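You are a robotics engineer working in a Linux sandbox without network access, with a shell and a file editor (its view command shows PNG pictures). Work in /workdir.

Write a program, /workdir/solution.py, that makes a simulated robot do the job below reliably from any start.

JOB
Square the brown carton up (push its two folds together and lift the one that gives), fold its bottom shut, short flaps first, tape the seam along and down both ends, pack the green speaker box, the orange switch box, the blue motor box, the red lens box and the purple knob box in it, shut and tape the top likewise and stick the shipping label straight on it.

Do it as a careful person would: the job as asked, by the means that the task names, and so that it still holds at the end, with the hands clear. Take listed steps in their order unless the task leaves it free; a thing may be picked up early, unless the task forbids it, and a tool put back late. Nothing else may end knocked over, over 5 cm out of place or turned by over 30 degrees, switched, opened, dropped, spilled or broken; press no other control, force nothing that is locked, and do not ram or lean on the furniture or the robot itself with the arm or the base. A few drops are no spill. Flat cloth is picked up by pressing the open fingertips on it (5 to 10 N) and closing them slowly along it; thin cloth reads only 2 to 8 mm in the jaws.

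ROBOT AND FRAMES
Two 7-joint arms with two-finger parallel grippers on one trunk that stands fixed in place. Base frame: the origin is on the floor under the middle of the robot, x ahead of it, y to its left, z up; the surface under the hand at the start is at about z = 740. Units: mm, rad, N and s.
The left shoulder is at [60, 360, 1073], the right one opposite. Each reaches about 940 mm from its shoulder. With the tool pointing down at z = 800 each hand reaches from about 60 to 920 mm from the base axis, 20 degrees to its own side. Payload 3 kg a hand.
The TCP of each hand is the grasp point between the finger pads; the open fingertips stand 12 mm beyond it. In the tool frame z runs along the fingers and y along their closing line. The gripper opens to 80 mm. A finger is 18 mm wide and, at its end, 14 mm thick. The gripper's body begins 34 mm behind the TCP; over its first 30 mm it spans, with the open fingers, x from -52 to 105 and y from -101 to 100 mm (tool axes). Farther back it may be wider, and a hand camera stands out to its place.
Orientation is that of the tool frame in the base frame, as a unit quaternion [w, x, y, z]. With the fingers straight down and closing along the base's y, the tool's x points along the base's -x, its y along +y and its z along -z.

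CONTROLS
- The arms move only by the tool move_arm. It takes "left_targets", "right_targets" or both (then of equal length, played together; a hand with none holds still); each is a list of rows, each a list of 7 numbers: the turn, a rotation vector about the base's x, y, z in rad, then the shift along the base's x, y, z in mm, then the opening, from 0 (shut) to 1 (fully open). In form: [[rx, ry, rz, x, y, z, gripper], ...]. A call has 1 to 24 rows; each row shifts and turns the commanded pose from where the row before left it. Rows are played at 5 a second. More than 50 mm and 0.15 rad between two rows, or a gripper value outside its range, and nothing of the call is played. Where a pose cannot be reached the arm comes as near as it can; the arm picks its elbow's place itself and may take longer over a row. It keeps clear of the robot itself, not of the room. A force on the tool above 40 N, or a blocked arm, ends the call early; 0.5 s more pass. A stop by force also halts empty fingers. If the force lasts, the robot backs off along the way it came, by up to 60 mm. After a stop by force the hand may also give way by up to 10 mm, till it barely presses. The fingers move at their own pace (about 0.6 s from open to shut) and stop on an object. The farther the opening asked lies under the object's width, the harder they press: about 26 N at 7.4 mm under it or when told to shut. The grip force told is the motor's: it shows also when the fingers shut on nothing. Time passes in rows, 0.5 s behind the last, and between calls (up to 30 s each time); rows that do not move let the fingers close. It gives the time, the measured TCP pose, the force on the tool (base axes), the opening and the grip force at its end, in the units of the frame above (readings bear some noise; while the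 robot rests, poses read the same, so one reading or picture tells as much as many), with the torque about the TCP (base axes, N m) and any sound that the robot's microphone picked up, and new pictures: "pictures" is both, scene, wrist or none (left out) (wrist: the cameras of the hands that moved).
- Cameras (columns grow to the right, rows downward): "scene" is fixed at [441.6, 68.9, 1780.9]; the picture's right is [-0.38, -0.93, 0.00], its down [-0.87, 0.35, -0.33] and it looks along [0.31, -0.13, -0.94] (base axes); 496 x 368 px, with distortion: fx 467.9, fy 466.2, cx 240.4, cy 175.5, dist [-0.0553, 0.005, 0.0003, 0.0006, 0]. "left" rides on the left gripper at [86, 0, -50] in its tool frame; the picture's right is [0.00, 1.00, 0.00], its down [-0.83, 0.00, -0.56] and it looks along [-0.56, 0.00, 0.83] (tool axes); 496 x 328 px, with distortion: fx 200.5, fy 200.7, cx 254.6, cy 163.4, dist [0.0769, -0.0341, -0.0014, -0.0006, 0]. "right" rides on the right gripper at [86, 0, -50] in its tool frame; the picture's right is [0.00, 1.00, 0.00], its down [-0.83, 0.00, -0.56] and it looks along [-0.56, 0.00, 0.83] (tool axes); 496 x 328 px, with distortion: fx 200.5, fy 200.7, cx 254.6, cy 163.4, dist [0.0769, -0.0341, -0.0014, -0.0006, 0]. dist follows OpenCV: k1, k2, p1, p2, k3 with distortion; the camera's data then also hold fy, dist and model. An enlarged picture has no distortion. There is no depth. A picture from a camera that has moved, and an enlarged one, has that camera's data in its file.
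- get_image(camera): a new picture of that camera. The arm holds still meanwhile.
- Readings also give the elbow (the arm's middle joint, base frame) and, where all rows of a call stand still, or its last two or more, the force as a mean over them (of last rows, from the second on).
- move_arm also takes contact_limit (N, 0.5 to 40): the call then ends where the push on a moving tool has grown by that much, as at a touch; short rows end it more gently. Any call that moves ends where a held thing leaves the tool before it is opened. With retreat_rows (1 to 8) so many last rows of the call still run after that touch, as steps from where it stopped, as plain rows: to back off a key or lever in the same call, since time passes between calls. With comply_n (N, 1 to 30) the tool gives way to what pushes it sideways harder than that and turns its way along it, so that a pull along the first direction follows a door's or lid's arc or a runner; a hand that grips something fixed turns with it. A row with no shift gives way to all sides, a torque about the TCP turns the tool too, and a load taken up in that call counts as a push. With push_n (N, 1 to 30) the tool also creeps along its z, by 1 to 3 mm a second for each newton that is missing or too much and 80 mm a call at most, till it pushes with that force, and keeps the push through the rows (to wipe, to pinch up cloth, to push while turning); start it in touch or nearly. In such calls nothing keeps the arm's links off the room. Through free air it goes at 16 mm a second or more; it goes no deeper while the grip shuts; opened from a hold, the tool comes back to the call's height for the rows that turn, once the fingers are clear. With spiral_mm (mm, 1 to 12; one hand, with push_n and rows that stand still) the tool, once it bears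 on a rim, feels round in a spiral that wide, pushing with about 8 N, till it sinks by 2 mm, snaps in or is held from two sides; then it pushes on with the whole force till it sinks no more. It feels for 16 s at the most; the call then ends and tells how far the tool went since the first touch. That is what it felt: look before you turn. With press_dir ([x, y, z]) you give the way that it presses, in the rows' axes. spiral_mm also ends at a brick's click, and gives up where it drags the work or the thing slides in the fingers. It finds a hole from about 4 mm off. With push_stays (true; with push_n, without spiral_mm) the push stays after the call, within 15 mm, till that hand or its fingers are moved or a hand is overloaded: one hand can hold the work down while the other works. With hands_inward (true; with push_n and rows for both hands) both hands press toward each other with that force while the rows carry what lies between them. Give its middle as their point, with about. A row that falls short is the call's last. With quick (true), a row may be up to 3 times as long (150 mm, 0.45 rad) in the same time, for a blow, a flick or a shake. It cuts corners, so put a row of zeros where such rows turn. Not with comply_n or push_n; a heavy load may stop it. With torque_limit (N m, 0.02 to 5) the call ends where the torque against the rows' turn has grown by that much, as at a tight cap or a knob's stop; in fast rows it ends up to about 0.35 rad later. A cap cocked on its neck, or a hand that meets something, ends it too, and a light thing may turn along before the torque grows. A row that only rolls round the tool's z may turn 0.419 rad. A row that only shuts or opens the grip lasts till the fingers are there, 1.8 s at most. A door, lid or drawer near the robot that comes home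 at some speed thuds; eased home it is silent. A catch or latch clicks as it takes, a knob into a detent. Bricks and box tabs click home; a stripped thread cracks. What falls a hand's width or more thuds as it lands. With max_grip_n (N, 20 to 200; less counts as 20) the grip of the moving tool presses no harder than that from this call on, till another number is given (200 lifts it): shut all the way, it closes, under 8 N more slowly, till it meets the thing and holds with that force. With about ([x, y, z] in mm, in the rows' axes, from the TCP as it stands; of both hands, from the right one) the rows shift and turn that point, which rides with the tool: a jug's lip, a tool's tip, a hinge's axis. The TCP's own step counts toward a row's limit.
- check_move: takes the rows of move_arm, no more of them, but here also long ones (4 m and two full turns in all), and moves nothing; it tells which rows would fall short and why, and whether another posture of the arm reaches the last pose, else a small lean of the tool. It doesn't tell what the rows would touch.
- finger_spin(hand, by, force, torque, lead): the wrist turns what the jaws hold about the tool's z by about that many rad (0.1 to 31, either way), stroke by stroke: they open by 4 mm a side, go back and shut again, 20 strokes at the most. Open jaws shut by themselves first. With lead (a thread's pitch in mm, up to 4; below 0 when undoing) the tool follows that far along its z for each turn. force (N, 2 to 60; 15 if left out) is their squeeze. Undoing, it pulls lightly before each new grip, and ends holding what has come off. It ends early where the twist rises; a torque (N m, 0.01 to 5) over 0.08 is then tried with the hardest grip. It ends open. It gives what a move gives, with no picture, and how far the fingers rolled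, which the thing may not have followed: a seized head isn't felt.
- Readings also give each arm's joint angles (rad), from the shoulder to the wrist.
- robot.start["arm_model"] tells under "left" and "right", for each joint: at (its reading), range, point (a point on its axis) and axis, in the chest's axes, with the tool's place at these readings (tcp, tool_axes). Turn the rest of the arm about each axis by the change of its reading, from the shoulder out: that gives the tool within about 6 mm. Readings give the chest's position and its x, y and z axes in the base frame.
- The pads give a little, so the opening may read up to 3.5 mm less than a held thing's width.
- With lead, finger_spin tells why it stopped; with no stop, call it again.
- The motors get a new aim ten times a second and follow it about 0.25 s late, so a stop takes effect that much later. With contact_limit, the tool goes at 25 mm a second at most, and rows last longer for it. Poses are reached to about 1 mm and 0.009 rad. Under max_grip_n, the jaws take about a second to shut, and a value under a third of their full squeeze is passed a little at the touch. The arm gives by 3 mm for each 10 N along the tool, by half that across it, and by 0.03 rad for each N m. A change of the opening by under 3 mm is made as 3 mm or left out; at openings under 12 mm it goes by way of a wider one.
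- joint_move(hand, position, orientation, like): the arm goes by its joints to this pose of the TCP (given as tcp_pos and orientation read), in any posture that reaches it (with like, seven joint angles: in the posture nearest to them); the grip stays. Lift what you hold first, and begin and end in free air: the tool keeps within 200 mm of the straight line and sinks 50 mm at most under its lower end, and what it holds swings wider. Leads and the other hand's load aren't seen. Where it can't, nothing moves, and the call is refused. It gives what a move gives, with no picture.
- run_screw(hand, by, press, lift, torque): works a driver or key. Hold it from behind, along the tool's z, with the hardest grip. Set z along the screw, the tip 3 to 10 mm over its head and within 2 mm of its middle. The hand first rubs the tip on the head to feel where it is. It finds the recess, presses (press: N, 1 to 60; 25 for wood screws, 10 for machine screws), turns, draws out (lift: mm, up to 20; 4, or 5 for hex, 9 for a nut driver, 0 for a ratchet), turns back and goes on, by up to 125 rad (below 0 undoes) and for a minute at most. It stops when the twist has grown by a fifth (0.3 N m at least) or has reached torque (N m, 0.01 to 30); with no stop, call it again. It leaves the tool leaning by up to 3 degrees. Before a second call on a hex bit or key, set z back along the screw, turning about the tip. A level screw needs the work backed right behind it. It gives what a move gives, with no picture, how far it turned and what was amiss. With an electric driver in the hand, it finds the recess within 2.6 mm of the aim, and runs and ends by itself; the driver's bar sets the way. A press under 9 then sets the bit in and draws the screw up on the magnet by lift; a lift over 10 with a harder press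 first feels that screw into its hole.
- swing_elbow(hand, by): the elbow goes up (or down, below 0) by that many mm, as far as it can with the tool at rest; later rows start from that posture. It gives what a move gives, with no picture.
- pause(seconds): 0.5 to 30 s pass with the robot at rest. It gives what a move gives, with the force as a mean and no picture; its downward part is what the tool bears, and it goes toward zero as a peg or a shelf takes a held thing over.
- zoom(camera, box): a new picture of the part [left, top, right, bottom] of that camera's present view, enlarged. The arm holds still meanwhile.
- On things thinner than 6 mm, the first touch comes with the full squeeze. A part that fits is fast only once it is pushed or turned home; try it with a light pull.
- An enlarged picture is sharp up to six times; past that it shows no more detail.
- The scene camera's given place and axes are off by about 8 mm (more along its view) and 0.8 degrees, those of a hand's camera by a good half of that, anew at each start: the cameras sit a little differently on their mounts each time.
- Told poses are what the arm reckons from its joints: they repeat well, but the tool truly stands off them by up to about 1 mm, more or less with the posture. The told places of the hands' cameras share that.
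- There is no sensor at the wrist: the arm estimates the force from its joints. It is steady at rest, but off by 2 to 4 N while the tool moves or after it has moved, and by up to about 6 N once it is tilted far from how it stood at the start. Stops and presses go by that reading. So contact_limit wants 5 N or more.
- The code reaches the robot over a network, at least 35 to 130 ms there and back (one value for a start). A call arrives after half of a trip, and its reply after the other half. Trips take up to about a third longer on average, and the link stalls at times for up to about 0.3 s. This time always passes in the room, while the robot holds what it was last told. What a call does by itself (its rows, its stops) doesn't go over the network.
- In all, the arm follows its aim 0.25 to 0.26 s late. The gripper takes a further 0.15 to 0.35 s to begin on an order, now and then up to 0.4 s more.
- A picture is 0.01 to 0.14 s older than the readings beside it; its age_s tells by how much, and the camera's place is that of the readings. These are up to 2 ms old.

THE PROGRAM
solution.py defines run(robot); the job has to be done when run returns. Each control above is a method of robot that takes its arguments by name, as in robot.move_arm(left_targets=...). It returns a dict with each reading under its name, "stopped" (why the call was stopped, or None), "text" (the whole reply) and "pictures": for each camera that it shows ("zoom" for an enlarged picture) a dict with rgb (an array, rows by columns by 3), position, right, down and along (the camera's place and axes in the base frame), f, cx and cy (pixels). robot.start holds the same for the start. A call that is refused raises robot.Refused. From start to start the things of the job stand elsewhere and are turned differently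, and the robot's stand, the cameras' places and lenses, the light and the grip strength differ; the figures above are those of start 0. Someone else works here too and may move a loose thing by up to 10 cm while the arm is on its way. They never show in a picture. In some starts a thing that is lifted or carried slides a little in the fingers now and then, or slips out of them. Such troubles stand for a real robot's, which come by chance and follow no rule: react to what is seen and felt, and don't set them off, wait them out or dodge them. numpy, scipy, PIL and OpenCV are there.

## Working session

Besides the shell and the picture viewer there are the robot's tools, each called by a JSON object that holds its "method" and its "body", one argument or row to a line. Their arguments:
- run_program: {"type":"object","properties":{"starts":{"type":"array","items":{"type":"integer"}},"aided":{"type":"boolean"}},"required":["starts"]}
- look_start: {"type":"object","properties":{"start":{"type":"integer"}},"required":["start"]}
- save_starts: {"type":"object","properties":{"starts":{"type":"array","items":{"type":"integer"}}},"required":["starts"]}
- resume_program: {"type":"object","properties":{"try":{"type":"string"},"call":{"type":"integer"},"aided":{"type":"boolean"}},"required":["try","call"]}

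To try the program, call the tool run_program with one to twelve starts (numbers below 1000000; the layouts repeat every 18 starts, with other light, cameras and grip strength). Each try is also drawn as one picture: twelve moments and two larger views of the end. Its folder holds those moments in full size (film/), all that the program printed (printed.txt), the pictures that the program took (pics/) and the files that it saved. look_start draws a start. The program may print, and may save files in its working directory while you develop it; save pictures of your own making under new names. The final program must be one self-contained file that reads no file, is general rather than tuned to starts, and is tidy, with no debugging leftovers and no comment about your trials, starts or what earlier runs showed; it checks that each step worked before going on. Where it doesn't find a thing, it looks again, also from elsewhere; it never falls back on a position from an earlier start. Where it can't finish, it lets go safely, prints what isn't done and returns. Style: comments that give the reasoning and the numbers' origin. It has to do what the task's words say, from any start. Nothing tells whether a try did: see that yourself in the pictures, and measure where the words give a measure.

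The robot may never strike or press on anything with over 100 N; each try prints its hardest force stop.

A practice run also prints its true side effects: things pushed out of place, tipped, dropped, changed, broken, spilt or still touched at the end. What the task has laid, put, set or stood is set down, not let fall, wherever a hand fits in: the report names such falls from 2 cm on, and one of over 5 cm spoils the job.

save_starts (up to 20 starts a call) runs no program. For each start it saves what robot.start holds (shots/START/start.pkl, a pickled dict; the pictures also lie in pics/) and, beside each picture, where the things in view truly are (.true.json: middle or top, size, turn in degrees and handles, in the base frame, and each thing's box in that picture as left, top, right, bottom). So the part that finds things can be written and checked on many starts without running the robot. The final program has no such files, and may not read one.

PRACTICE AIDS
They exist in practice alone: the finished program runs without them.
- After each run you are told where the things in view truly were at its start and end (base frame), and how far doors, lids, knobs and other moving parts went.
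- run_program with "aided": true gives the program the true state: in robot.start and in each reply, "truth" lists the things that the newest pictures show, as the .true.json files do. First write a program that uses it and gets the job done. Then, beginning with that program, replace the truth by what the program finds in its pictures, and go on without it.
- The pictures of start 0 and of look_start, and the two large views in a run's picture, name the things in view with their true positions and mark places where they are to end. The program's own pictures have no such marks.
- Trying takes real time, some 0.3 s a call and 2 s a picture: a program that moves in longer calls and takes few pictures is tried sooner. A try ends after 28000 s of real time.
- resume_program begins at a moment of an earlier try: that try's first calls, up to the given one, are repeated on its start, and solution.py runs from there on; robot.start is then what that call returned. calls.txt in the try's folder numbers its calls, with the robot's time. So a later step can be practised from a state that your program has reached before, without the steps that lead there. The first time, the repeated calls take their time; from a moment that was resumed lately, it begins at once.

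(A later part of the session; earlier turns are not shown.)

```bash
cd /workdir && cat src/c_carton.py
```

```text
# ---------------------------------------------------------------- the carton: its shape, and finding it

# The carton's measures. Its hinges lie on the inner faces; heights count from the walls' middle.
HALF_LONG, HALF_WIDE, BOARD = 110.0, 75.0, 3.5
OUTER_LENGTH, OUTER_WIDTH = vec(-1, 1) * (HALF_LONG + BOARD), vec(-1, 1) * (HALF_WIDE + BOARD)
SHORT_HINGE, LONG_HINGE, FLAP = 46.0, 50.5, 76.0
SHUT_END, OPEN_END = LONG_HINGE + BOARD, LONG_HINGE + FLAP   # how far an end reaches, flaps shut and flaps straight
# The seam points 115 degrees to the left during the work: with the seam square to the robot,
# the right wrist would pass through its straight posture as it tapes.
SEAM = 115.0
STANDING, SHUT = (0, 0, 0, 0), (90, 90, 90, 90)   # flap angles: left, right, far, near


class Carton:
    """The standing carton's own frame: along the seam to the left, across it to the far side, and up."""

    def __init__(self, centre, seam, foot, flaps=SHUT):
        self.centre, self.seam, self.foot, self.flaps = level(centre), seam, foot, flaps
        self.along, self.far = heading(seam), heading(seam - 90)

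    def at(self, along, far, up):
        """foot is how far the lower end stands out from the walls' middle."""
        return self.centre + self.along * along + self.far * far + EZ * (TABLE + self.foot + up)

    def short_flap(self, hand):
        """Hinge and outward direction of the upper short flap on that hand's side."""
        return self.at(HALF_LONG * SIDE[hand], 0, SHORT_HINGE), self.along * SIDE[hand]

    def long_flap(self, hand):
        """The same for the long flap that the hand works: the far one is the left hand's."""
        return self.at(0, HALF_WIDE * SIDE[hand], LONG_HINGE), self.far * SIDE[hand]

    def parts(self):
        """The corners of the body and of each upper flap."""
        body = vec(*[self.at(*corner) for corner in block(OUTER_LENGTH, OUTER_WIDTH, (-self.foot, LONG_HINGE))])
        hinges = [self.short_flap(hand) + (HALF_WIDE,) for hand in HANDS]
        hinges += [self.long_flap(hand) + (HALF_LONG,) for hand in HANDS]
        return [body] + [vec(*[on_flap(hinge, out, angle, radius, off) + np.cross(EZ, out) * side
                               for radius, off, side in block((0, FLAP), (0, BOARD), (3 - half, half - 3))])
                         for (hinge, out, half), angle in zip(hinges, self.flaps)]


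def on_flap(hinge, out, angle, radius, off):
    """A point that far from the hinge and off the inner face of a flap. Angle 0 stands, 90 is shut."""
    return hinge + (EZ * cosd(angle) - out * sind(angle)) * radius + (out * cosd(angle) + EZ * sind(angle)) * off


def find_card(views, shape, guess):
    """Fit a shape of the carton (x, y, turn, ...) to the brown in the views, also if it was moved."""
    def on_table(point):
        return 450 < point[0] < 1000 and abs(point[1]) < 450

    guesses, masks, middle = [guess], [], np.vstack(shape(guess)).mean(axis=0)
    for view in views:
        large = [blob for blob in blobs(coloured(view, "brown"), 1500) if on_table(middle_of(view, blob, middle[2]))]
        masks.append(filled(view, large))
        if large:
            shift = middle_of(view, max(large, key=cv2.contourArea), middle[2]) - middle
            guesses += [np.r_[guess[:3] + vec(*shift[:2], twist), guess[3:]] for twist in (0, 25, -25)]
    found, share = best_fit(views, masks, shape, guesses, 0.7)
    return (found, share) if share and on_table(found) else (guess, 0.0)


def flat_shape(numbers):
    """The flat carton about the middle of the long wall that lies on the table; its x points to the right.
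    Its folds lie a long and a short wall apart, at x = -110 and 260, and its upper layer gapes by 2 degrees."""
    return posed([block((-107, 107), (-OPEN_END, OPEN_END), (TABLE, TABLE + 4)),
                  block((-107, 257), (5 - OPEN_END, OPEN_END - 5), (TABLE + 4, TABLE + 7)),
                  block((43, 257), (-OPEN_END, OPEN_END), (TABLE + 9, TABLE + 12.5))], *numbers)


def lying_shape(far_end):
    """The carton on a long wall, an open end toward the robot; the last number is its lean to the left."""
    def shape(numbers):
        tube = block((-OPEN_END + 2, far_end), OUTER_LENGTH, OUTER_WIDTH)
        tube = tube @ vec(EX, EY, EY * sind(numbers[3]) + EZ * cosd(numbers[3]))
        return posed([tube + EZ * (TABLE - tube[:, 2].min())], *numbers[:3])
    return shape


def standing_shape(foot):
    """The standing carton: x, y, the seam's bearing and the angles of the four upper flaps."""
    return lambda numbers: Carton(numbers, numbers[2], foot, np.clip(numbers[3:], -110, 95)).parts()


# ---------------------------------------------------------------- the carton: handling it

FLAT_PLACE = vec(665, 55, -90)   # x, y and turn at which both arms have room to square the carton up


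def slide_flat(arms, flat):
    """Press on the flat carton's walls with both hands and slide it to its place.
    Each hand bears on it 40 mm from a fold with 10 to 20 N; the pads grip card better than the table does."""
    def pose(hand, part, up):
        x, y, yaw = flat + (FLAT_PLACE - flat) * part
        point = vec(x, y, TABLE + 2 * BOARD + up) + heading(yaw) * (75 - 145 * SIDE[hand])
        return placed(point, upright(heading(yaw - 90), -14), vec(5, 0, 12), 0)

    arms.move(**both(pose, (0, 140), (0, 15)))
    arms.move(**both(pose, (0, -3)), step=6); say(arms, 'pressed')
    arms.move(**both(pose, *[(part, -3) for part in np.linspace(0, 1, 18)]), step=15); say(arms, 'slid')
    arms.move(**both(pose, (1, 15), (1, 140)))


def square_up(arms, flat):
    """Push the two folds together, lift the right one and bend the walls on past square.
    The right fold swings about the far edge of the wall on the table, with the short wall as its radius.
    The fingers touch the folds only: pressed anywhere else, the walls stay shut. Angles are the short wall's."""
    right = heading(flat[2])
    ahead = np.cross(EZ, right)
    down = upright(-ahead)

    def at(u, up):
        return level(flat, TABLE + up) + right * u

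    def stopper(inward, up=1.8, swing=0, lean=2):
        # The corner of the shut left fingertips, on the left fold.
        axes = turn(ahead, -lean) @ turn(EZ, -swing) @ down
        return placed(at(inward - HALF_LONG, up) + ahead * 9, axes, vec(-9, -14, 12), 0)

    def lifter(angle, shift=0, less=0, squeeze=0):
        # The edge of the shut right fingertips, on the arc of the fold that rises.
        fold = (2 * HALF_WIDE - less) * vec(cosd(angle), sind(angle))
        fold -= unit(fold + (2 * HALF_LONG, 0)) * squeeze
        return placed(at(HALF_LONG + shift + fold[0], 4.5 + fold[1]), turn(ahead, 10) @ down, vec(0, 14, 12), 0)

    def press(*stops):
        # Each hand is aimed squeeze mm into the card: 2 N for each.
        arms.move(left=[stopper(squeeze, swing=swing, lean=2 * (swing == 0)) for _, squeeze, swing in stops],
                  right=[lifter(angle, squeeze=squeeze) for angle, squeeze, _ in stops])

    arms.move(left=[stopper(-20, 100), stopper(-8, 7), stopper(-2)],
              right=[(lifter(2, 30)[0] + EZ * 90, lifter(2)[1], 0), lifter(4, 8), lifter(2, 2)])
    press((2, 7, 0), (2, 7, 0))
    press(*[(angle, 9, 0) for angle in (3, 4, 6, 8, 11, 14, 17, 20, 24)]); say(arms, 'sq24', peeked(arms))
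    press((24, 3.5, 0), (24, 3.5, 0))
    # The left hand's body would meet the rising wall: it turns its narrow side to it, later leans away.
    press(*[(24, 3.5, swing) for swing in np.linspace(7.5, 90, 12)])
    press(*[(angle, 3, 90) for angle in range(28, 49, 4)]); say(arms, 'sq48', peeked(arms))

    def raised(hand, angle, more=0):
        # The hands near each other as the carton opens, so it slides 140 mm to the right, where the right arm has room.
        shift = np.interp(angle, (48, 52, 72), (0, 50, 140))
        if hand == "right":
            return lifter(angle, shift, np.interp(angle, (48, 70), (3, 1)) + more)
        lean = max(0, angle - 49)
        up = max(2.3 + 20 * sind(lean), 106 * sind(lean) - 61 * cosd(lean) + 5)   # the camera clears the table
        inward = shift + 220 - np.sqrt(220 ** 2 - up ** 2) + np.interp(angle, (48, 90), (2.5, -1.5))
        return stopper(inward, up, 90, lean)

    arms.move(**both(raised, *[(angle,) for angle in (49, 50, 51, *range(52, 85, 4))]), step=15); say(arms, 'sq84', peeked(arms))
    arms.move(**both(raised, (88, 2), (92, 2), (95, 2), (95, 4), (95, 4)), step=15); say(arms, 'sq95', peeked(arms))
    # The left hand eases off first: let go at once, the walls would spring back and shoot the carton away.
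    point = arms.aim["left"][0]
    arms.one("left", *[(point - right * away + EZ * up, None)
                       for away, up in ((4, -2), (8, -3), (8, -3), (15, 5), (60, 70), (120, 220))])
    # The creases spring back by about 48 degrees, so the walls go on to 135 and stay there while the creases set.
    arms.one("right", *[raised("right", angle, 3) for angle in np.linspace(98, 135, 12)]); say(arms, 'sq135', peeked(arms))
    arms.rest(20)
    arms.one("right", *[raised("right", angle, 1 if angle > 100 else -1) for angle in np.linspace(132, 75, 18)])
    arms.shift("right", right * 30 + EZ * 150)


def pinch_card(arms):
    """Shut the left jaws on one layer of card."""
    arms.set_grip("left", 0); say(arms, 'pinched', arms.width('left'))
    if not 1.5 < arms.width("left") < 2 * BOARD:
        raise Trouble("the fingers missed the flap")


def stand_up(arms, lying, foot, spot):
    """Pinch the upper flap of the lying carton 13 mm from its tip, swing it upright and set it on the spot.
    The carton's lowest edge stays 20 mm over the table on the way."""
    middle, yaw = level(lying), lying[2]
    pinch = vec(-(OPEN_END - 13), HALF_WIDE * sind(lying[3]), HALF_WIDE + BOARD / 2)

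    def pose(angle, lift, grip, back=0):
        frame = turn(EZ, yaw + (SEAM - 90 - yaw) * angle / 90) @ turn(EY, angle)
        height = foot * sind(angle) + (HALF_WIDE + BOARD) * cosd(angle) + lift
        centre = middle + (spot - middle) * angle / 90 + EZ * (TABLE + height)
        return centre + frame @ (pinch - EX * back), tool(frame[:, 0], frame[:, 1]), grip

    point, axes, _ = pose(0, 0, 0.5, 50)
    arms.one("left", (point + EZ * 130, turn(axes[:, 0], 45) @ axes, 0.5), (point, axes), pose(0, 0, 0.5))
    pinch_card(arms)
    arms.one("left", pose(0, 10, 0), *[pose(angle, 20, 0) for angle in range(6, 91, 6)])
    arms.one("left", pose(90, 0, 0), step=5); say(arms, 'stood', arms.width('left'))
    arms.set_grip("left", 0.3)
    arms.one("left", pose(90, 90, 0.3))


def carry_by_flap(arms, carton, spot):
    """Take the open carton by its upright far flap and set it on the spot."""
    def pose(part, lift, grip):
        moved = Carton(carton.centre + (spot - carton.centre) * part, carton.seam + (SEAM - carton.seam) * part, carton.foot)
        return moved.at(0, HALF_WIDE + BOARD / 2, OPEN_END - 13 + lift), upright(moved.along), grip

    arms.one("left", pose(0, 100, 0.6), pose(0, 0, 0.6))
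    pinch_card(arms)
    arms.one("left", pose(0, 10, 0), pose(1, 10, 0), pose(1, 0, 0), step=10, swing=0.06)
    arms.set_grip("left", 0.3)
    arms.one("left", pose(1, 90, 0.3))


def turn_carton(arms, carton, first, last, spot):
    """Take the shut carton between the open fingertips of both hands, turn it and bring it to the spot.
    first and last are the bearings of the line between the hands.
    The fingertips press 20 mm under the top, where the shut flaps stiffen the walls."""
    half = HALF_LONG if abs(wrap(first - carton.seam, 180)) < 45 else HALF_WIDE

    def pose(hand, part, gap, height):
        out = heading(first + (last - first) * part) * SIDE[hand]
        point = carton.at(0, 0, SHUT_END + height) + (spot - carton.centre) * part + out * (half + BOARD + gap)
        return placed(point, upright(out, -6), vec(-9, 0, 8), 0.9)

    arms.move(**both(pose, (0, 30, 60), (0, 30, -20)))
    arms.move(**both(pose, (0, -2, -20)), step=8)
    arms.move(**both(pose, *[(part, -2, -20) for part in np.linspace(0, 1, int(abs(last - first) / 6) + 3)]), step=15)
    arms.move(**both(pose, (1, 10, -20)), step=6)
    arms.move(**both(pose, (1, 30, 60)))
    return Carton(spot, carton.seam + last - first, carton.foot)


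def tip_over(arms, carton):
    """Lay the carton, which stands on its top flaps with the seam across, on its far side.
    Both hands clamp its end walls and roll it, lifted by 14 mm so that the flaps' tips do not scrape."""
    def pose(hand, angle, gap, back=0):
        out, ahead = carton.along * SIDE[hand], turn(carton.along, angle) @ carton.far
        height = OPEN_END * cosd(angle) + (HALF_WIDE + BOARD) * sind(angle) + 14 * min(1, 5 * sind(2 * angle))
        middle = carton.centre + carton.far * angle / 3 + EZ * (TABLE + height)
        point = middle + out * (HALF_LONG + BOARD + gap) - ahead * (HALF_WIDE - 18 + back)
        return placed(point, tool(ahead * cosd(6) - out * sind(6), out), vec(-9, 0, 8), 0.75)

    def above(hand, pitch, far, up):
        axes = tool(turn(carton.along, pitch) @ carton.far, carton.along * SIDE[hand])
        return carton.at(175 * SIDE[hand], far, up), axes, 0.75

    arms.move(**both(above, (90, -50, 135), (45, -70, 95), (0, -80, 35)))
    arms.move(**both(pose, (0, 30)))
    arms.move(**both(pose, (0, -3)), step=8)
    arms.move(**both(pose, *[(angle, -3) for angle in (3, 6, *range(12, 85, 6))]))
    arms.move(**both(pose, (87, -3), (90, -3)), step=4, contact_limit=12, may_stop=True); say(arms, 'tipped', arms.position('left'))
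    arms.move(**both(pose, (90, 10)), step=6)
    arms.move(**both(pose, (90, 30, 100)))


def spread_flaps(arms, carton):
    """Bend the top flaps out, opposite ones together so that the light carton stays.
    A crease keeps about 0.6 of its fold, so they come to rest 55 to 65 degrees out, clear of the packing hand."""
    def pose(hand, pair, angle, up=0, inside=False):
        hinge, out = carton.long_flap(hand) if pair else carton.short_flap(hand)
        pitch = np.interp(angle, (-90, 0), (10, -10) if hand == "left" else (-15, -20)) * pair
        # The fingers go in clear of the flap's tip, which may lean inward; at the long flaps the hands have little room.
        lean = np.clip(carton.flaps[2 * pair + HANDS.index(hand)] - 3, 0, 10 if pair else 25)
        gap = inside * ((6 if pair else 10) + FLAP * sind(lean))
        return placed(on_flap(hinge, out, angle, 56, -6) + EZ * up - out * gap, upright(out, pitch), vec(5, 0, 8), 0)

    for pair, most in ((0, -108), (1, -95)):
        arms.move(**both(pose, (pair, 0, 60, True), (pair, 0, 0, True),
                         *[(pair, angle) for angle in np.linspace(0, most, 12)]))
        arms.rest(4)
        arms.move(**both(pose, *[(pair, angle) for angle in np.linspace(most, -35, 8)], (pair, -35, 70)))


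def rising(angle):
    """The way (angle, up, away) of a fingertip that raises a flap from its angle to upright."""
    first = min(angle - 6, -12)
    return [(first, 90, 16), (first, 0, 16), *[(angle,) for angle in np.arange(first, -3, 10)]]


def fold_short_flaps(arms, carton, deepest):
    """Fold both short flaps in past shut and let the creases set. The inner finger of each open hand does it,
    as the two hands' bodies are too wide to meet over the carton."""
    def pose(hand, angle, up=0, away=0):
        hinge, out = carton.short_flap(hand)
        if angle < 0:
            point = on_flap(hinge, out, angle, FLAP, 0) + out * 2 - EZ * 17
        else:
            point = on_flap(hinge, out, angle, max(44, 58 - angle / 2), 2) - EZ * 14 * min(0, cosd(angle))
        return placed(point + EZ * up + out * away, upright(carton.far * SIDE[hand], 10), vec(0, 54, 12), 1.0)

    arms.move(**both(pose, *rising(min(carton.flaps[:2])), *[(angle,) for angle in np.linspace(0, deepest, 12)]))
    arms.rest(12); say(arms, 'shorts', peeked(arms))
    arms.move(**both(pose, (110,), (90,), (70,), (50,), (50, 70)))


def fold_long_flaps(arms, carton, empty):
    """Fold the long flaps over the short ones. The left hand's flap leads, so that their tips do not meet.
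    The empty carton would slide from a push on one side: its flaps go in together. The full one stays, but its
    boxes kept the short flaps from going deep: they stand so high that the right hand has to hold them down first."""
    def hold_shorts(up):
        return placed(carton.at(0, -42, SHORT_HINGE + up), upright(-carton.far, -4), vec(0, 0, 12), 1.0)

    def pose(hand, angle, up=0, away=0):
        hinge, out = carton.long_flap(hand)
        if angle < 0:
            point = on_flap(hinge, out, angle, FLAP, 0) + out * 6 - EZ * 15
        else:
            point = on_flap(hinge, out, angle, max(52, 60 - angle / 3), 6)
        pitch = np.interp(angle, (-70, 0, 64), (8, -5, -35) if hand == "left" else (0, -5, -35))
        aside = 65 if hand == "left" and not empty else 35
        return placed(point + EZ * up + out * away + carton.along * aside, upright(out, pitch), vec(-5, 0, 8), 0)

    far, near = rising(carton.flaps[2]), rising(carton.flaps[3])
    if empty:
        arms.move(**both(pose, *rising(min(carton.flaps[2:]))))
        lead = np.interp(range(0, 73, 9), (0, 36, 72), (0, 36, 80))
    else:
        arms.move(left=[pose("left", *far[0])], right=[hold_shorts(95)])
        arms.one("right", hold_shorts(45), hold_shorts(-2), step=12); say(arms, 'hold', peeked(arms))
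        arms.one("left", *[pose("left", *stop) for stop in far[1:]], *[pose("left", angle) for angle in range(0, 65, 8)])
        arms.one("right", hold_shorts(95), *[pose("right", *stop) for stop in near]); say(arms, 'near', peeked(arms))
        lead = np.interp(range(0, 73, 9), (54, 72), (64, 80))
    arms.move(left=[pose("left", angle) for angle in lead], right=[pose("right", angle) for angle in range(0, 73, 9)])
    arms.move(left=[pose("left", 84)], right=[pose("right", 86)], step=3)
    arms.rest(10); say(arms, 'longs', peeked(arms))
    arms.move(**both(pose, (70,), (50,), (30,), (30, 60, 20)))


def on_seam(carton, up):
    """The left fingertips on both long flaps at the seam's left end, with the hand out of the gun's way."""
    axes = tool(-carton.along * cosd(40) - EZ * sind(40), EZ)
    return placed(carton.at(85, 0, SHUT_END + up), axes, vec(-9, 0, 10), 0.75)


def hold_seam(arms, carton):
    """Untaped, the long flaps spring up to about 48 degrees; the half open jaws press both of them down.
    They press with 9 N or more, so that the carton does not slide from the gun's push on its end."""
    arms.home("left")
    arms.one("left", on_seam(carton, 160), on_seam(carton, 60))
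    free = arms.force("left")[2]
    for up in (-3, -5, -7):
        arms.one("left", on_seam(carton, up), step=8); say(arms, 'held', up, free, peeked(arms))
        if arms.force("left")[2] - free > 9:
            break


def release_seam(arms, carton):
    arms.one("left", on_seam(carton, 20), step=6)
    arms.one("left", on_seam(carton, 150))
```

```bash
cd /workdir && grep -n "" runs/079_start4017/log.txt | awk 'length<230' | sed -n 95,150p; ls runs/079_start4017 runs/079_start4017/pics | head -40
```

```text
96:428 lifted L [ 0.3  0.3 12.4] R [-4.9 -0.9 -3.8] heard: snap 
97:450 see L [-0.5 -0.4  0.6] R [ 0.5 -1.9 -0.1]  0 [659.1  -6.5 116.7  82.1  90.   84.7  80.6] 0.88 0.88 
98:450 tape [29 25 26 27 27 27 28 26 27 27 26 26 23 24 23]
99:== step 6 from call 450 t 810.9
100:464 see L [0.3 0.8 0.1] R [ 0.7 -1.9 -0.9]  0 [659.1  -5.2  92.3  79.4  77.4  84.4  83.7] 0.93 0.93 
101:469 tipped L [-1.7  8.2  2.5] R [-0.9 -9.   2.1]  [685.6 119.5 883.8]
102:480 see L [0.4 0.4 0. ] R [-0.3 -2.4 -0.6]  0 [682.7  -7.1   1.9   2.5] 0.95 0.64 
103:484 pinched L [-0.6  0.3  5.3] R [ 0.2 -0.4 -1.7]  3.4
104:486 stood L [0.4 0.6 1.7] R [ 1.8 -2.6 -0.7]  3.4
105:496 see L [-0.5  0.4  0.4] R [ 1.2 -1.6 -1.5]  0 [659.6  -4.4 115.3  -1.6   1.5   1.7   0.7] 0.90 0.58 
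106:== step 7 from call 496 t 895.5
107:512 see L [0.6 0.8 0.9] R [-0.5 -2.4 -1. ]  0 [663.6  -3.8 116.  -63.4 -63.9 -50.3 -52.4] 0.94 0.94 
108:== step 8 from call 512 t 936.4
109:517 search L [-0.1  1.1  1. ] R [-1.  -0.8  0. ]  green box (array([807.6, 249.2,  25. ,  75. ,  50. ,  34. ]), 1.0)
110:517 green L [-0.1  1.1  1. ] R [-1.  -0.8  0. ]  [807.6 249.2  25. ] None [0. 0. 0.]
111:   ! 524 stopped in row 7 (left hand): the held thing left the tool; the commanded pose is now the measured one []
112:      left [734.6 153.1 950.5] F [-0.8  1.2  1.2] T [-0.2  0.   0. ] q -0.06 0.63 0.55 1.61 -0.9 1.05 -1.86
113:      right [ 638.1 -300.6 1081.2] F [-0.3 -0.1 -0.3] T [-0.  -0.2  0.1] q -0.06 0.08 0.08 1.97 0.34 1.09 -1.62
114:Drawing back: a move was cut short (stopped in row 7 (left hand): the held thing left the tool; the commanded pose is now the measured one)
115:536 see L [-1.2  0.2  0. ] R [-1.6 -1.6 -1.9] heard: thud 0 [663.2  -3.8 115.9 -63.  -64.1 -50.1 -52.2] 0.90 
116:543 packed L [-0.9 -0.4  0.4] R [-1.7 -1.6 -1.5]  green False None
117:546 search L [ 0.9 -0.1  0.8] R [-1.6 -1.8  0.9]  green box (array([769.1, 193.3,  29.7,  75. ,  50. ,  34. ]), 1.0)
118:546 green L [ 0.9 -0.1  0.8] R [-1.6 -1.8  0.9]  [769.1 193.3  29.7] None [35.4 35.4  0. ]
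119:   ! 549 stopped in row 6 (left hand): the force on the tool changed by as much as was asked; the commanded pose now li []
120:      left [755.7 180.  788. ] F [1.5 1.1 3.7] T [-0.1  0.2 -0.1] q -0.17 1.05 0.55 1.32 -0.39 1.0 -1.96
121:      right [ 637.3 -300.5 1081.1] F [-1.1 -0.5  0.2] T [ 0.2 -0.3 -0.2] q -0.05 0.07 0.07 1.98 0.34 1.08 -1.62
122:550 dragging L [-6.1  2.5 14.4] R [-1.3 -0.5  0.3] 
123:551 dragged L [-7.8 -1.3 14.8] R [-3.  -0.4  0.1] 
124:556 search L [ 0.3  0.8 -0.1] R [-2.3 -2.8 -0.9]  green box (array([800.8, 224.4,  29.3,  75. ,  50. ,  34. ]), 1.0)
125:556 green L [ 0.3  0.8 -0.1] R [-2.3 -2.8 -0.9]  [800.8 224.4  29.3] None [0. 0. 0.]
126:564 glance L [-0.2  0.4  0.8] R [-2.1 -0.7 -0.3]  [665.6 -13.  121.7 -62.6 -62.1 -54.5 -53.1] 0.89 
127:566 down L [-0.3  1.6  0.4] R [-2.5 -3.   0.7]  [653.   46.6 787.3] 49.8
128:570 packed L [-1.1  0.9  1.7] R [-0.4 -1.1  1.2]  green True None
129:574 widened L [-0.6  0.8  2.4] R [-1.  -1.6 -2.3]  72.0
130:581 search L [-0.1  0.6  1.1] R [-2.  -1.9  0. ]  orange box (array([815. , 347.4,  25. ,  75. ,  50. ,  34. ]), 1.0)
131:581 orange L [-0.1  0.6  1.1] R [-2.  -1.9  0. ]  [815.  347.4  25. ] None [0. 0. 0.]
132:589 glance L [-0.5  1.8  1.4] R [-0.3  0.1 -0.2]  [663.2 -11.6 121.9 -61.5 -62.  -53.6 -52.7] 0.91 
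133:591 down L [ 0.3 -1.3  2.9] R [-2.5 -0.3 -1.3]  [698.7 -48.9 792.4] 49.8
134:595 packed L [-0.9  0.3  2. ] R [-1.3  0.5 -1.1]  orange True None
135:599 widened L [-0.8  0.6  1.9] R [-2.5  0.2 -0.9]  72.0
136:606 search L [0.3 0.3 0.8] R [-1.  -1.1 -0.1]  blue box (array([726.2, 377.8,  26.2,  75. ,  50. ,  34. ]), 1.0)
137:606 blue L [0.3 0.3 0.8] R [-1.  -1.1 -0.1]  [726.2 377.8  26.2] None [0. 0. 0.]
138:614 glance L [-1.8  0.3  0.4] R [-1.1  0.   0.3]  [663.4 -11.2 121.4 -62.2 -61.4 -55.1 -53.1] 0.86 
139:616 down L [-2.1  0.3  1.5] R [-1.  -0.8  0.1]  [678.4   3.7 775.5] 49.8
140:620 packed L [-1.8  0.6  0.9] R [-2.3 -1.4 -0.2]  blue True None
141:624 search L [-1.2 -0.1  1.2] R [-1.  -1.6  0.6]  red box (array([627. , 377.8, -11.2,  75. ,  50. ,  34. ]), 1.0)
142:624 red L [-1.2 -0.1  1.2] R [-1.  -1.6  0.6]  [627.  377.8 -11.2] None [0. 0. 0.]
143:632 glance L [-0.5  1.9  0.5] R [-1.3 -0.1  0.8]  [663.5 -11.2 121.5 -63.3 -61.3 -55.2 -53. ] 0.88 
144:634 down L [-0.9  1.4  1.4] R [-1.1 -1.4  0.1]  [652.2  48.7 819.1] 49.0
145:638 packed L [0.3 1.6 1.6] R [-2.1 -1.5  0.8]  red True None
146:642 search L [-0.3  1.   1.3] R [-2.2 -1.6  0.3]  purple box (array([698.8, 289.8,  26.4,  75. ,  50. ,  34. ]), 1.0)
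147:642 purple L [-0.3  1.   1.3] R [-2.2 -1.6  0.3]  [698.8 289.8  26.4] None [0. 0. 0.]
148:650 glance L [-0.3  0.   0.2] R [-1.9 -1.7  0.6]  [662.8 -10.9 121.9 -60.7 -62.  -54.9 -52.5] 0.80 
149:652 down L [-0.7  0.7  0.8] R [-2.6 -0.7 -0.1]  [698.2 -44.8 820.6] 49.1
150:656 packed L [-1.8  1.7  1.6] R [-0.7 -2.1  0.8]  purple True None
151:664 see L [0.5 0.2 0.9] R [-0.6 -2.4 -2.3]  0 [662.8 -12.7 121.8 -63.7 -62.7 -53.8 -51.8] 0.90 
runs/079_start4017:
calls.txt
film
film.png
log.txt
pics
printed.txt
solution.py
states.pkl
views.pkl

runs/079_start4017/pics:
000_left.json
000_left.png
000_right.json
000_right.png
000_scene.json
000_scene.png
004_left.json
004_left.png
005_right.json
005_right.png
008_left.json
008_left.png
009_right.json
009_right.png
011_left.json
011_left.png
012_right.json
012_right.png
014_left.json
014_left.png
015_right.json
015_right.png
018_left.json
018_left.png
019_right.json
019_right.png
027_left.json
027_left.png
```

```bash
cd /workdir && grep -n "" runs/079_start4017/log.txt | awk 'length<230' | sed -n 150,180p; cat tmp/vw.py; cat src/b_eyes.py
```

```text
151:664 see L [0.5 0.2 0.9] R [-0.6 -2.4 -2.3]  0 [662.8 -12.7 121.8 -63.7 -62.7 -53.8 -51.8] 0.90 
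152:== step 9 from call 664 t 1189.5
153:667 shorts L [0.6 0.1 5.6] R [-0.6 -4.7  6.5]  
154:677 see L [-0.6  0.7  1. ] R [-0.5 -1.2 -0.8]  0 [663.3 -12.3 121.8  38.1  46.9 -52.7 -52.7] 0.94 0.94 0.82 0.82 
155:691 see L [-0.8  0.1 -0.2] R [-0.4 -1.5 -0.8]  0 [658.6  -5.5 114.8 -14.5  90.  -52.3  88.7] 0.72 0.39 
156:693 hold L [-0.6 -0.4  0.1] R [-0.2 -3.2  1.7]  
157:695 near L [2.2 3.2 5. ] R [ 0.3 -1.9 -1.8]  
158:698 longs L [4.3 3.3 5.2] R [-17.3  -8.8  10.4]  
159:708 see L [0.1 0.5 0.2] R [ 1.2 -1.1 -0.1]  0 [661.4  -5.4 114.2  79.9  80.6  46.4  88.8] 0.77 0.76 0.54 0.49 
160:== step 10 from call 708 t 1296.4
161:712 held L [-0.5 -0.5  8.3] R [ 1.2 -2.3 -0.4]  -3 1.9 
162:713 held L [-0.8 -0.3  9.1] R [ 1.3 -2.3 -0.5]  -5 1.9 
163:714 held L [-1.6  0.2 12.3] R [ 1.3 -2.3 -0.5]  -7 1.9 
164:715 glance L [-1.6  0.2 12.3] R [ 1.3 -2.3 -0.5]  [661.7  -6.2 114.8  43.7  90.   85.1  88.9] 0.71 
165:721 gun L [-1.5 -1.1 12.8] R [-0.5 -2.2 -1.2]  [ 620.9 -513.1    2. ] 0.8592592592592593 None [ 0.99  0.84 -1.45  2.08  1.43  1.02  1.76]
166:724 gun gripped L [-1.4 -1.3 11.8] R [-1.4 -1.7 -1.6]  22.0 [ 0.78  1.15 -1.03  2.    1.92  0.79  1.7 ]
167:729 in hand 0.96 L [-1.8 -0.3 11.2] R [-6.6 -2.5 -5.2]  
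168:742 press 42 -10.0 L [-0.9 -0.6 11.5] R [-3.  -9.  -2.6] heard: rip 0.8107423672760893
169:751 press 25 -16.0 L [-1.  -0.6 11.6] R [-2.9 -8.7 -3. ]  -0.029260593080834004
170:756 press 7 -16.0 L [-0.9 -0.4 11.4] R [ -3.  -10.8  -1.8]  3.7814050659353007
171:758 in hand 0.86 L [-1.  -0.3 11.5] R [-6.2 -3.2 -3.5]  
172:774 press -104 -16.0 L [-0.9 -0.8 10.6] R [-4.1 -2.9  3.7]  -4.4
173:775 -84 L [-0.6 -0.8 10.3] R [-3.8 -3.5  3.7] 
174:776 -64 L [-0.8 -0.9 10.9] R [-4.5 -4.   4.4] 
175:777 -44 L [-0.8 -1.3 10.5] R [-3.7 -2.6  5.7] heard: snap
176:778 -24 L [-1.1 -0.9 10.7] R [-6.1 -4.   6.5] 
177:779 -4 L [-0.8 -0.7 10.3] R [-6.  -3.6  5.7] 
178:780 16 L [-1.  -0.7 10.9] R [-4.8 -4.3  4.6] 
179:781 lifted L [-1.2 -0.3 11.1] R [-5.  -1.  -5.3]  
180:   ! 785 stopped in row 9 (right hand): the held thing left the tool; the commanded pose is now the measured one []
181:      left [625.9  74.7 859.8] F [0.3 0.8 5.7] T [ 0.   0.1 -0.4] q 0.21 0.5 0.22 2.06 1.77 0.46 0.73
import pickle,sys,time,numpy as np,cv2
for f in ('a_core','b_eyes','c_carton','d_tape','e_boxes','f_label'): exec(open('/workdir/src/%s.py'%f).read())
say=note_contrast=lambda *a:None
np.set_printoptions(precision=1,suppress=True,linewidth=200)
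def views(run):
    out=[]
    for d in pickle.load(open('/workdir/runs/%s/views.pkl'%run,'rb')):
        v=View.__new__(View); v.__dict__.update(d['view']); v.call=d['call']; v.truth=d['truth']; v.by=d.get('by'); v.tool=d.get('tool'); out.append(v)
    return out
def sheet(ims,cols,name='/workdir/tmp/m.png',sc=1):
    ims=[np.dstack([i]*3) if i.ndim==2 else i for i in ims]; ims=ims+[np.zeros_like(ims[0])]*(-len(ims)%cols)
    M=np.vstack([np.hstack(ims[i:i+cols]) for i in range(0,len(ims),cols)]).astype(np.uint8)
    cv2.imwrite(name,cv2.resize(M,None,fx=sc,fy=sc,interpolation=cv2.INTER_AREA if sc<1 else cv2.INTER_CUBIC)[:,:,::-1])

# ---------------------------------------------------------------- seeing

CAMERA, CAMERA_LEAN = vec(86, 0, -50), 34.2   # a hand camera's place on the tool, and its lean toward the fingers


def looking(target, bearing, tilt, distance):
    """The waypoint from which a hand's camera faces a bearing and sees a point, tilt degrees off plumb."""
    sight = heading(bearing) * sind(tilt) - EZ * cosd(tilt)
    return placed(target - sight * distance, upright(-heading(bearing), CAMERA_LEAN - tilt), CAMERA, 1.0)


class View:
    """One picture of a hand's camera, freed of distortion."""

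    def __init__(self, hand, picture):
        self.hand = hand
        self.lens = np.array([[picture["f"], 0, picture["cx"]], [0, picture["fy"], picture["cy"]], [0, 0, 1]])
        self.rgb = cv2.undistort(np.asarray(picture["rgb"]), self.lens, vec(*picture["dist"]))
        self.told = vec(*picture["position"]), np.column_stack([picture[k] for k in ("right", "down", "along")])
        self.place, self.axes = self.told
        # Known pixels: inside the picture and clear of the open fingers in its lowest third.
        self.known = cv2.erode(self.rgb.any(axis=2).astype(np.uint8), np.ones((5, 5)), borderValue=0) > 0
        for side in (1, -1):
            finger = vec((68, 64), (112, 64), (215, 175), (110, 175), (68, 110)) * (side, 1) + self.lens[:2, 2]
            self.known &= cv2.fillPoly(np.zeros(self.known.shape), [finger.astype(np.int32)], 1) == 0

    def mount(self, error):
        """Allow for how the camera sits on its mount: a shift and a turn, in its own axes."""
        place, axes = self.told
        self.place, self.axes = place + axes @ error[:3], axes @ Rotation.from_rotvec(error[3:]).as_matrix()
        return self

    def balance(self, gains):
        self.rgb = np.clip(self.rgb * gains, 0, 255).astype(np.uint8)
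        return self

    def project(self, points):
        seen = (points - self.place) @ self.axes @ self.lens.T
        return seen[..., :2] / np.maximum(seen[..., 2:], 1)

    def rays(self, pixels):
        return np.c_[pixels, np.ones(len(pixels))] @ np.linalg.inv(self.lens).T @ self.axes.T

    def on_level(self, pixels, z):
        """Where the pixels' rays come down to a height."""
        rays = self.rays(pixels)
        return self.place + rays * (z - self.place[2]) / np.minimum(rays[:, 2:], -0.05)


def white_balance(views):
    """The gains for red, green and blue that make the table a plain mid grey in one camera's views.
    Of what lies in the table's plane, the bluer half is bare table and the rest mostly card."""
    table, seen = block(range(580, 841, 8), range(-650, 421, 8), (TABLE,)), []
    for view in views:
        pixels = view.project(table)
        pixels = pixels[sample(np.pad(view.known, 1) * 1.0, pixels + 1) > 0.99].astype(int)
        seen.append(cv2.blur(view.rgb, (5, 5))[pixels[:, 1], pixels[:, 0]] + 0.5)
    seen = np.vstack(seen)
    warmth = seen[:, 0] / seen[:, 2]
    seen = seen[warmth < np.median(warmth)]
    return 95 / np.median(seen[:, 1]) / np.median(seen / seen[:, 1:2], axis=0)


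def calibrate(views):
    """How both cameras sit on their mounts. Two rays to one spot of the room must meet."""
    sift, spots = cv2.SIFT_create(contrastThreshold=0.02), []
    for view in views:
        keys, looks = sift.detectAndCompute(cv2.cvtColor(view.rgb, cv2.COLOR_RGB2GRAY), view.known.astype(np.uint8))
        spots.append((vec(*[key.pt for key in keys]), looks))
    pairs = []
    for i, j in itertools.combinations(range(len(views)), 2):
        same = np.array([(a.queryIdx, a.trainIdx) for a, b in cv2.BFMatcher().knnMatch(spots[i][1], spots[j][1], k=2)
                         if a.distance < 0.75 * b.distance])
        if len(same) > 5:
            pairs.append((views[i], views[j], spots[i][0][same[:, 0]], spots[j][0][same[:, 1]]))
    # The mounts are good to about 3 mm and 0.3 degrees on each axis: that is the unit of the unknowns.
    spread = np.repeat([3, np.radians(0.3)], 3)

    def misses(errors):
        for view in views:
            view.mount(errors.reshape(2, 6)[HANDS.index(view.hand)] * spread)
        pixels = []
        for one, other, here, there in pairs:
            a, b, base = one.rays(here), other.rays(there), unit(other.place - one.place)
            slope = np.hypot(np.linalg.norm(np.cross(base, a), axis=1), np.linalg.norm(np.cross(base, b), axis=1))
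            pixels.append(np.cross(a, b) @ base / slope * one.lens[0, 0])
        return np.concatenate(pixels)

    # False pairs miss by many pixels; they lose their weight as the scale shrinks.
    errors = np.zeros(12)
    for scale in (2, 1, 0.4):
        weights = 1 / (1 + (misses(errors) / scale) ** 2)
        errors = least_squares(lambda e: np.r_[misses(e) * weights / scale / 2, e], errors).x
    misses(errors)
    return dict(zip(HANDS, errors.reshape(2, 6) * spread))


# Hue (degrees, from and to) and saturation (percent, from and to) of each colour after the white balance.
# Orange and brown share their hues; the card is the duller one.
COLOURS = {"green": (95, 165, 30, 100), "orange": (12, 26, 58, 100), "blue": (205, 242, 38, 100),
           "red": (-18, 11, 42, 100), "purple": (252, 305, 28, 100), "brown": (20, 42, 32, 100)}


def coloured(view, colour):
    hue, saturation, value = np.moveaxis(cv2.cvtColor(cv2.GaussianBlur(view.rgb, (3, 3), 0.7).astype(np.float32),
                                                      cv2.COLOR_RGB2HSV), 2, 0)
    first, last, least, most = COLOURS[colour]
    return ((hue - first) % 360 < last - first) & (least < saturation * 100) & (saturation * 100 <= most) & (value > 22)


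def blobs(mask, smallest=25):
    """The outer contours of the mask's patches of at least so many pixels."""
    closed = cv2.morphologyEx(mask.astype(np.uint8), cv2.MORPH_CLOSE, np.ones((3, 3)))
    found = cv2.findContours(closed, cv2.RETR_EXTERNAL, cv2.CHAIN_APPROX_NONE)[0]
    return [blob for blob in found if cv2.contourArea(blob) >= smallest]


def filled(view, shapes):
    mask = np.zeros(view.known.shape, np.uint8)
    for shape in shapes:
        cv2.fillPoly(mask, [shape], 1)
    return mask


def silhouette(view, corners):
    return filled(view, [cv2.convexHull(view.project(corners).astype(np.int32))]) & view.known


def in_sight(view, corners):
    """How much of a convex thing is inside the picture and clear of the fingers."""
    area = cv2.contourArea(cv2.convexHull(view.project(corners).astype(np.float32)))
    return min(1.0, np.sum(silhouette(view, corners)) / area)


def share_of(mask, view, corners):
    """How much of a convex thing's silhouette the mask covers."""
    inside = silhouette(view, corners)
    return np.sum(inside & mask) / (np.sum(inside) + 1)


def depth_map(mask):
    """For each pixel, how far inside the mask it lies; below zero outside."""
    inside, outside = (cv2.distanceTransform(m, cv2.DIST_L2, cv2.DIST_MASK_PRECISE) for m in (mask, 1 - mask))
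    return np.clip(inside.astype(float) - outside + 0.5 - mask, -60, 60)


def sample(image, pixels):
    return map_coordinates(image, [pixels[..., 1], pixels[..., 0]], order=1, mode="nearest")


def outline(view, parts):
    """Points on the outline of a thing made of convex parts, as weights on the parts' corners."""
    pixels = view.project(np.vstack(parts))
    corner, weights, hulls, first = np.eye(len(pixels)), [], [], 0
    for part in parts:
        hull = first + cv2.convexHull(pixels[first:first + len(part)].astype(np.float32), returnPoints=False)[:, 0]
        hulls.append(np.round(pixels[hull]).astype(np.int32))
        for a, b in zip(hull, np.roll(hull, 1)):
            count = int(min(np.linalg.norm(pixels[a] - pixels[b]), 400) / 3) + 1
            weights += [corner[a] * t + corner[b] * (1 - t) for t in (np.arange(count) + 0.5) / count]
        first += len(part)
    weights = np.array(weights)
    at, whole = view.project(weights @ np.vstack(parts)), filled(view, blobs(filled(view, hulls)))
    return weights[(sample(depth_map(whole), at) < 1.6) & (sample(view.known * 1.0, at) > 0.99)]


def fit(views, masks, shape, guess, scales=(6, 2, 1)):
    """Lay the outline of shape(numbers) on the edge of the masks.
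    Gives the numbers, and the share of the outline that lies within 2 pixels of an edge."""
    maps, numbers = [depth_map(mask) for mask in masks], np.r_[guess, 0.0]
    for scale in scales:
        outlines = [outline(view, shape(numbers[:-1])) for view in views]
        if sum(map(len, outlines)) < 15:
            return guess, 0.0

        def misses(values):
            # The last number takes up the blur, which makes a mask a little too fat or too thin.
            corners = np.vstack(shape(values[:-1]))
            off = [sample(depths, view.project(weights @ corners)) - np.tanh(values[-1])
                   for view, depths, weights in zip(views, maps, outlines)]
            return np.concatenate(off + [(values - np.r_[guess, 0]) * 0.01])

        found = least_squares(misses, numbers, loss="cauchy", f_scale=scale, max_nfev=25)
        numbers = found.x
    return numbers[:-1], float(np.mean(abs(found.fun[:-len(numbers)]) < 2))


def block(xs, ys, zs):
    """Every point with one of the xs, one of the ys and one of the zs: from two of each, a block's corners."""
    return vec(*itertools.product(xs, ys, zs))


def posed(parts, x, y, yaw):
    return [part @ turn(EZ, yaw).T + (x, y, 0) for part in parts]


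def best_fit(views, masks, shape, guesses, enough=0.85):
    """The best fit from several first guesses, which are tried until one is good enough."""
    best = None, 0.0
    for guess in guesses:
        best = best_of([best, fit(views, masks, shape, vec(*guess))])
        if best[1] > enough:
            break
    return best


def best_of(fits):
    """Of several (numbers, share), the one with the greatest share."""
    return max(fits, key=lambda found: found[1], default=(None, 0.0))


def middle_of(view, blob, z):
    moments = cv2.moments(blob)
    return view.on_level(vec((moments["m10"], moments["m01"])) / moments["m00"], z)[0]


class Eyes:
    """Takes pictures with the hands' cameras."""

    def __init__(self, arms):
        self.arms = arms
        self.errors = {hand: np.zeros(6) for hand in HANDS}
        self.gains = {hand: np.ones(3) for hand in HANDS}

    def view(self, hand):
        picture = self.arms.call("get_image", camera=hand)["pictures"][hand]
        return View(hand, picture).mount(self.errors[hand]).balance(self.gains[hand])

    def survey(self):
        """Look over the whole table with both hands, and calibrate their cameras on the way."""
        def pose(hand, x, y, z, bearing, tilt, distance):
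            return looking(vec(x, y * SIDE[hand], z), bearing * SIDE[hand], tilt, distance)

        # Five views for each hand fan out from its own side, over the back of the table, to its middle.
        # They overlap widely, which the calibration needs.
        stops = ((800, 330, 740, 35, 35, 430), (760, 260, 740, 0, 30, 480), (900, 150, 800, 0, 55, 400),
                 (820, 60, 740, -40, 35, 430), (760, 40, 740, -80, 30, 400))
        for hand in reversed(HANDS):
            self.arms.posture(hand, *pose(hand, *stops[0])[:2], (0.15, 0.25, 0.05, 1.8, 0, 1.05, 0.8))
        views = []
        for stop in stops:
            self.arms.move(**both(pose, stop))
            views += [self.view(hand) for hand in HANDS]
        self.errors = calibrate(views)
        self.gains = {hand: white_balance([view for view in views if view.hand == hand]) for hand in HANDS}
        return [view.balance(self.gains[view.hand]) for view in views]

    def overview(self, point, bearing, tilt):
        """Raise the hands and look at a point from its left and its right."""
        self.arms.home(*HANDS)
        self.arms.move(**{hand: [looking(point, -bearing * SIDE[hand], tilt, 400)] for hand in HANDS}, may_stop=True)
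        return [self.view(hand) for hand in HANDS]

    def search(self, hand, finder, near, name, good=0.8):
        """Look toward a place, from one side after another, until the finder is sure.
        Every view is well off plumb: from straight above, the lamps' glare washes out colours."""
        best = None, 0.0
        for twist, tilt, distance in ((0, 36, 330), (-35, 36, 330), (30, 45, 360), (-10, 30, 520)):
            bearing = bearing_of(near - SHOULDER[hand]) + twist * SIDE[hand]
            self.arms.rise(hand, 960, 1.0)
            self.arms.posture(hand, *looking(near, bearing, tilt, distance)[:2], HOME_JOINTS, may_stop=True)
            view = self.view(hand)
            best = best_of([best, finder(view)]); say(self.arms, 'search', name, best)
            if best[1] > good:
                break
            if best[1] > 0.3:
                near = level(best[0], near[2])
        if best[1] < 0.5:
            raise Trouble("the %s is not to be seen" % name)
        return best[0], view
```

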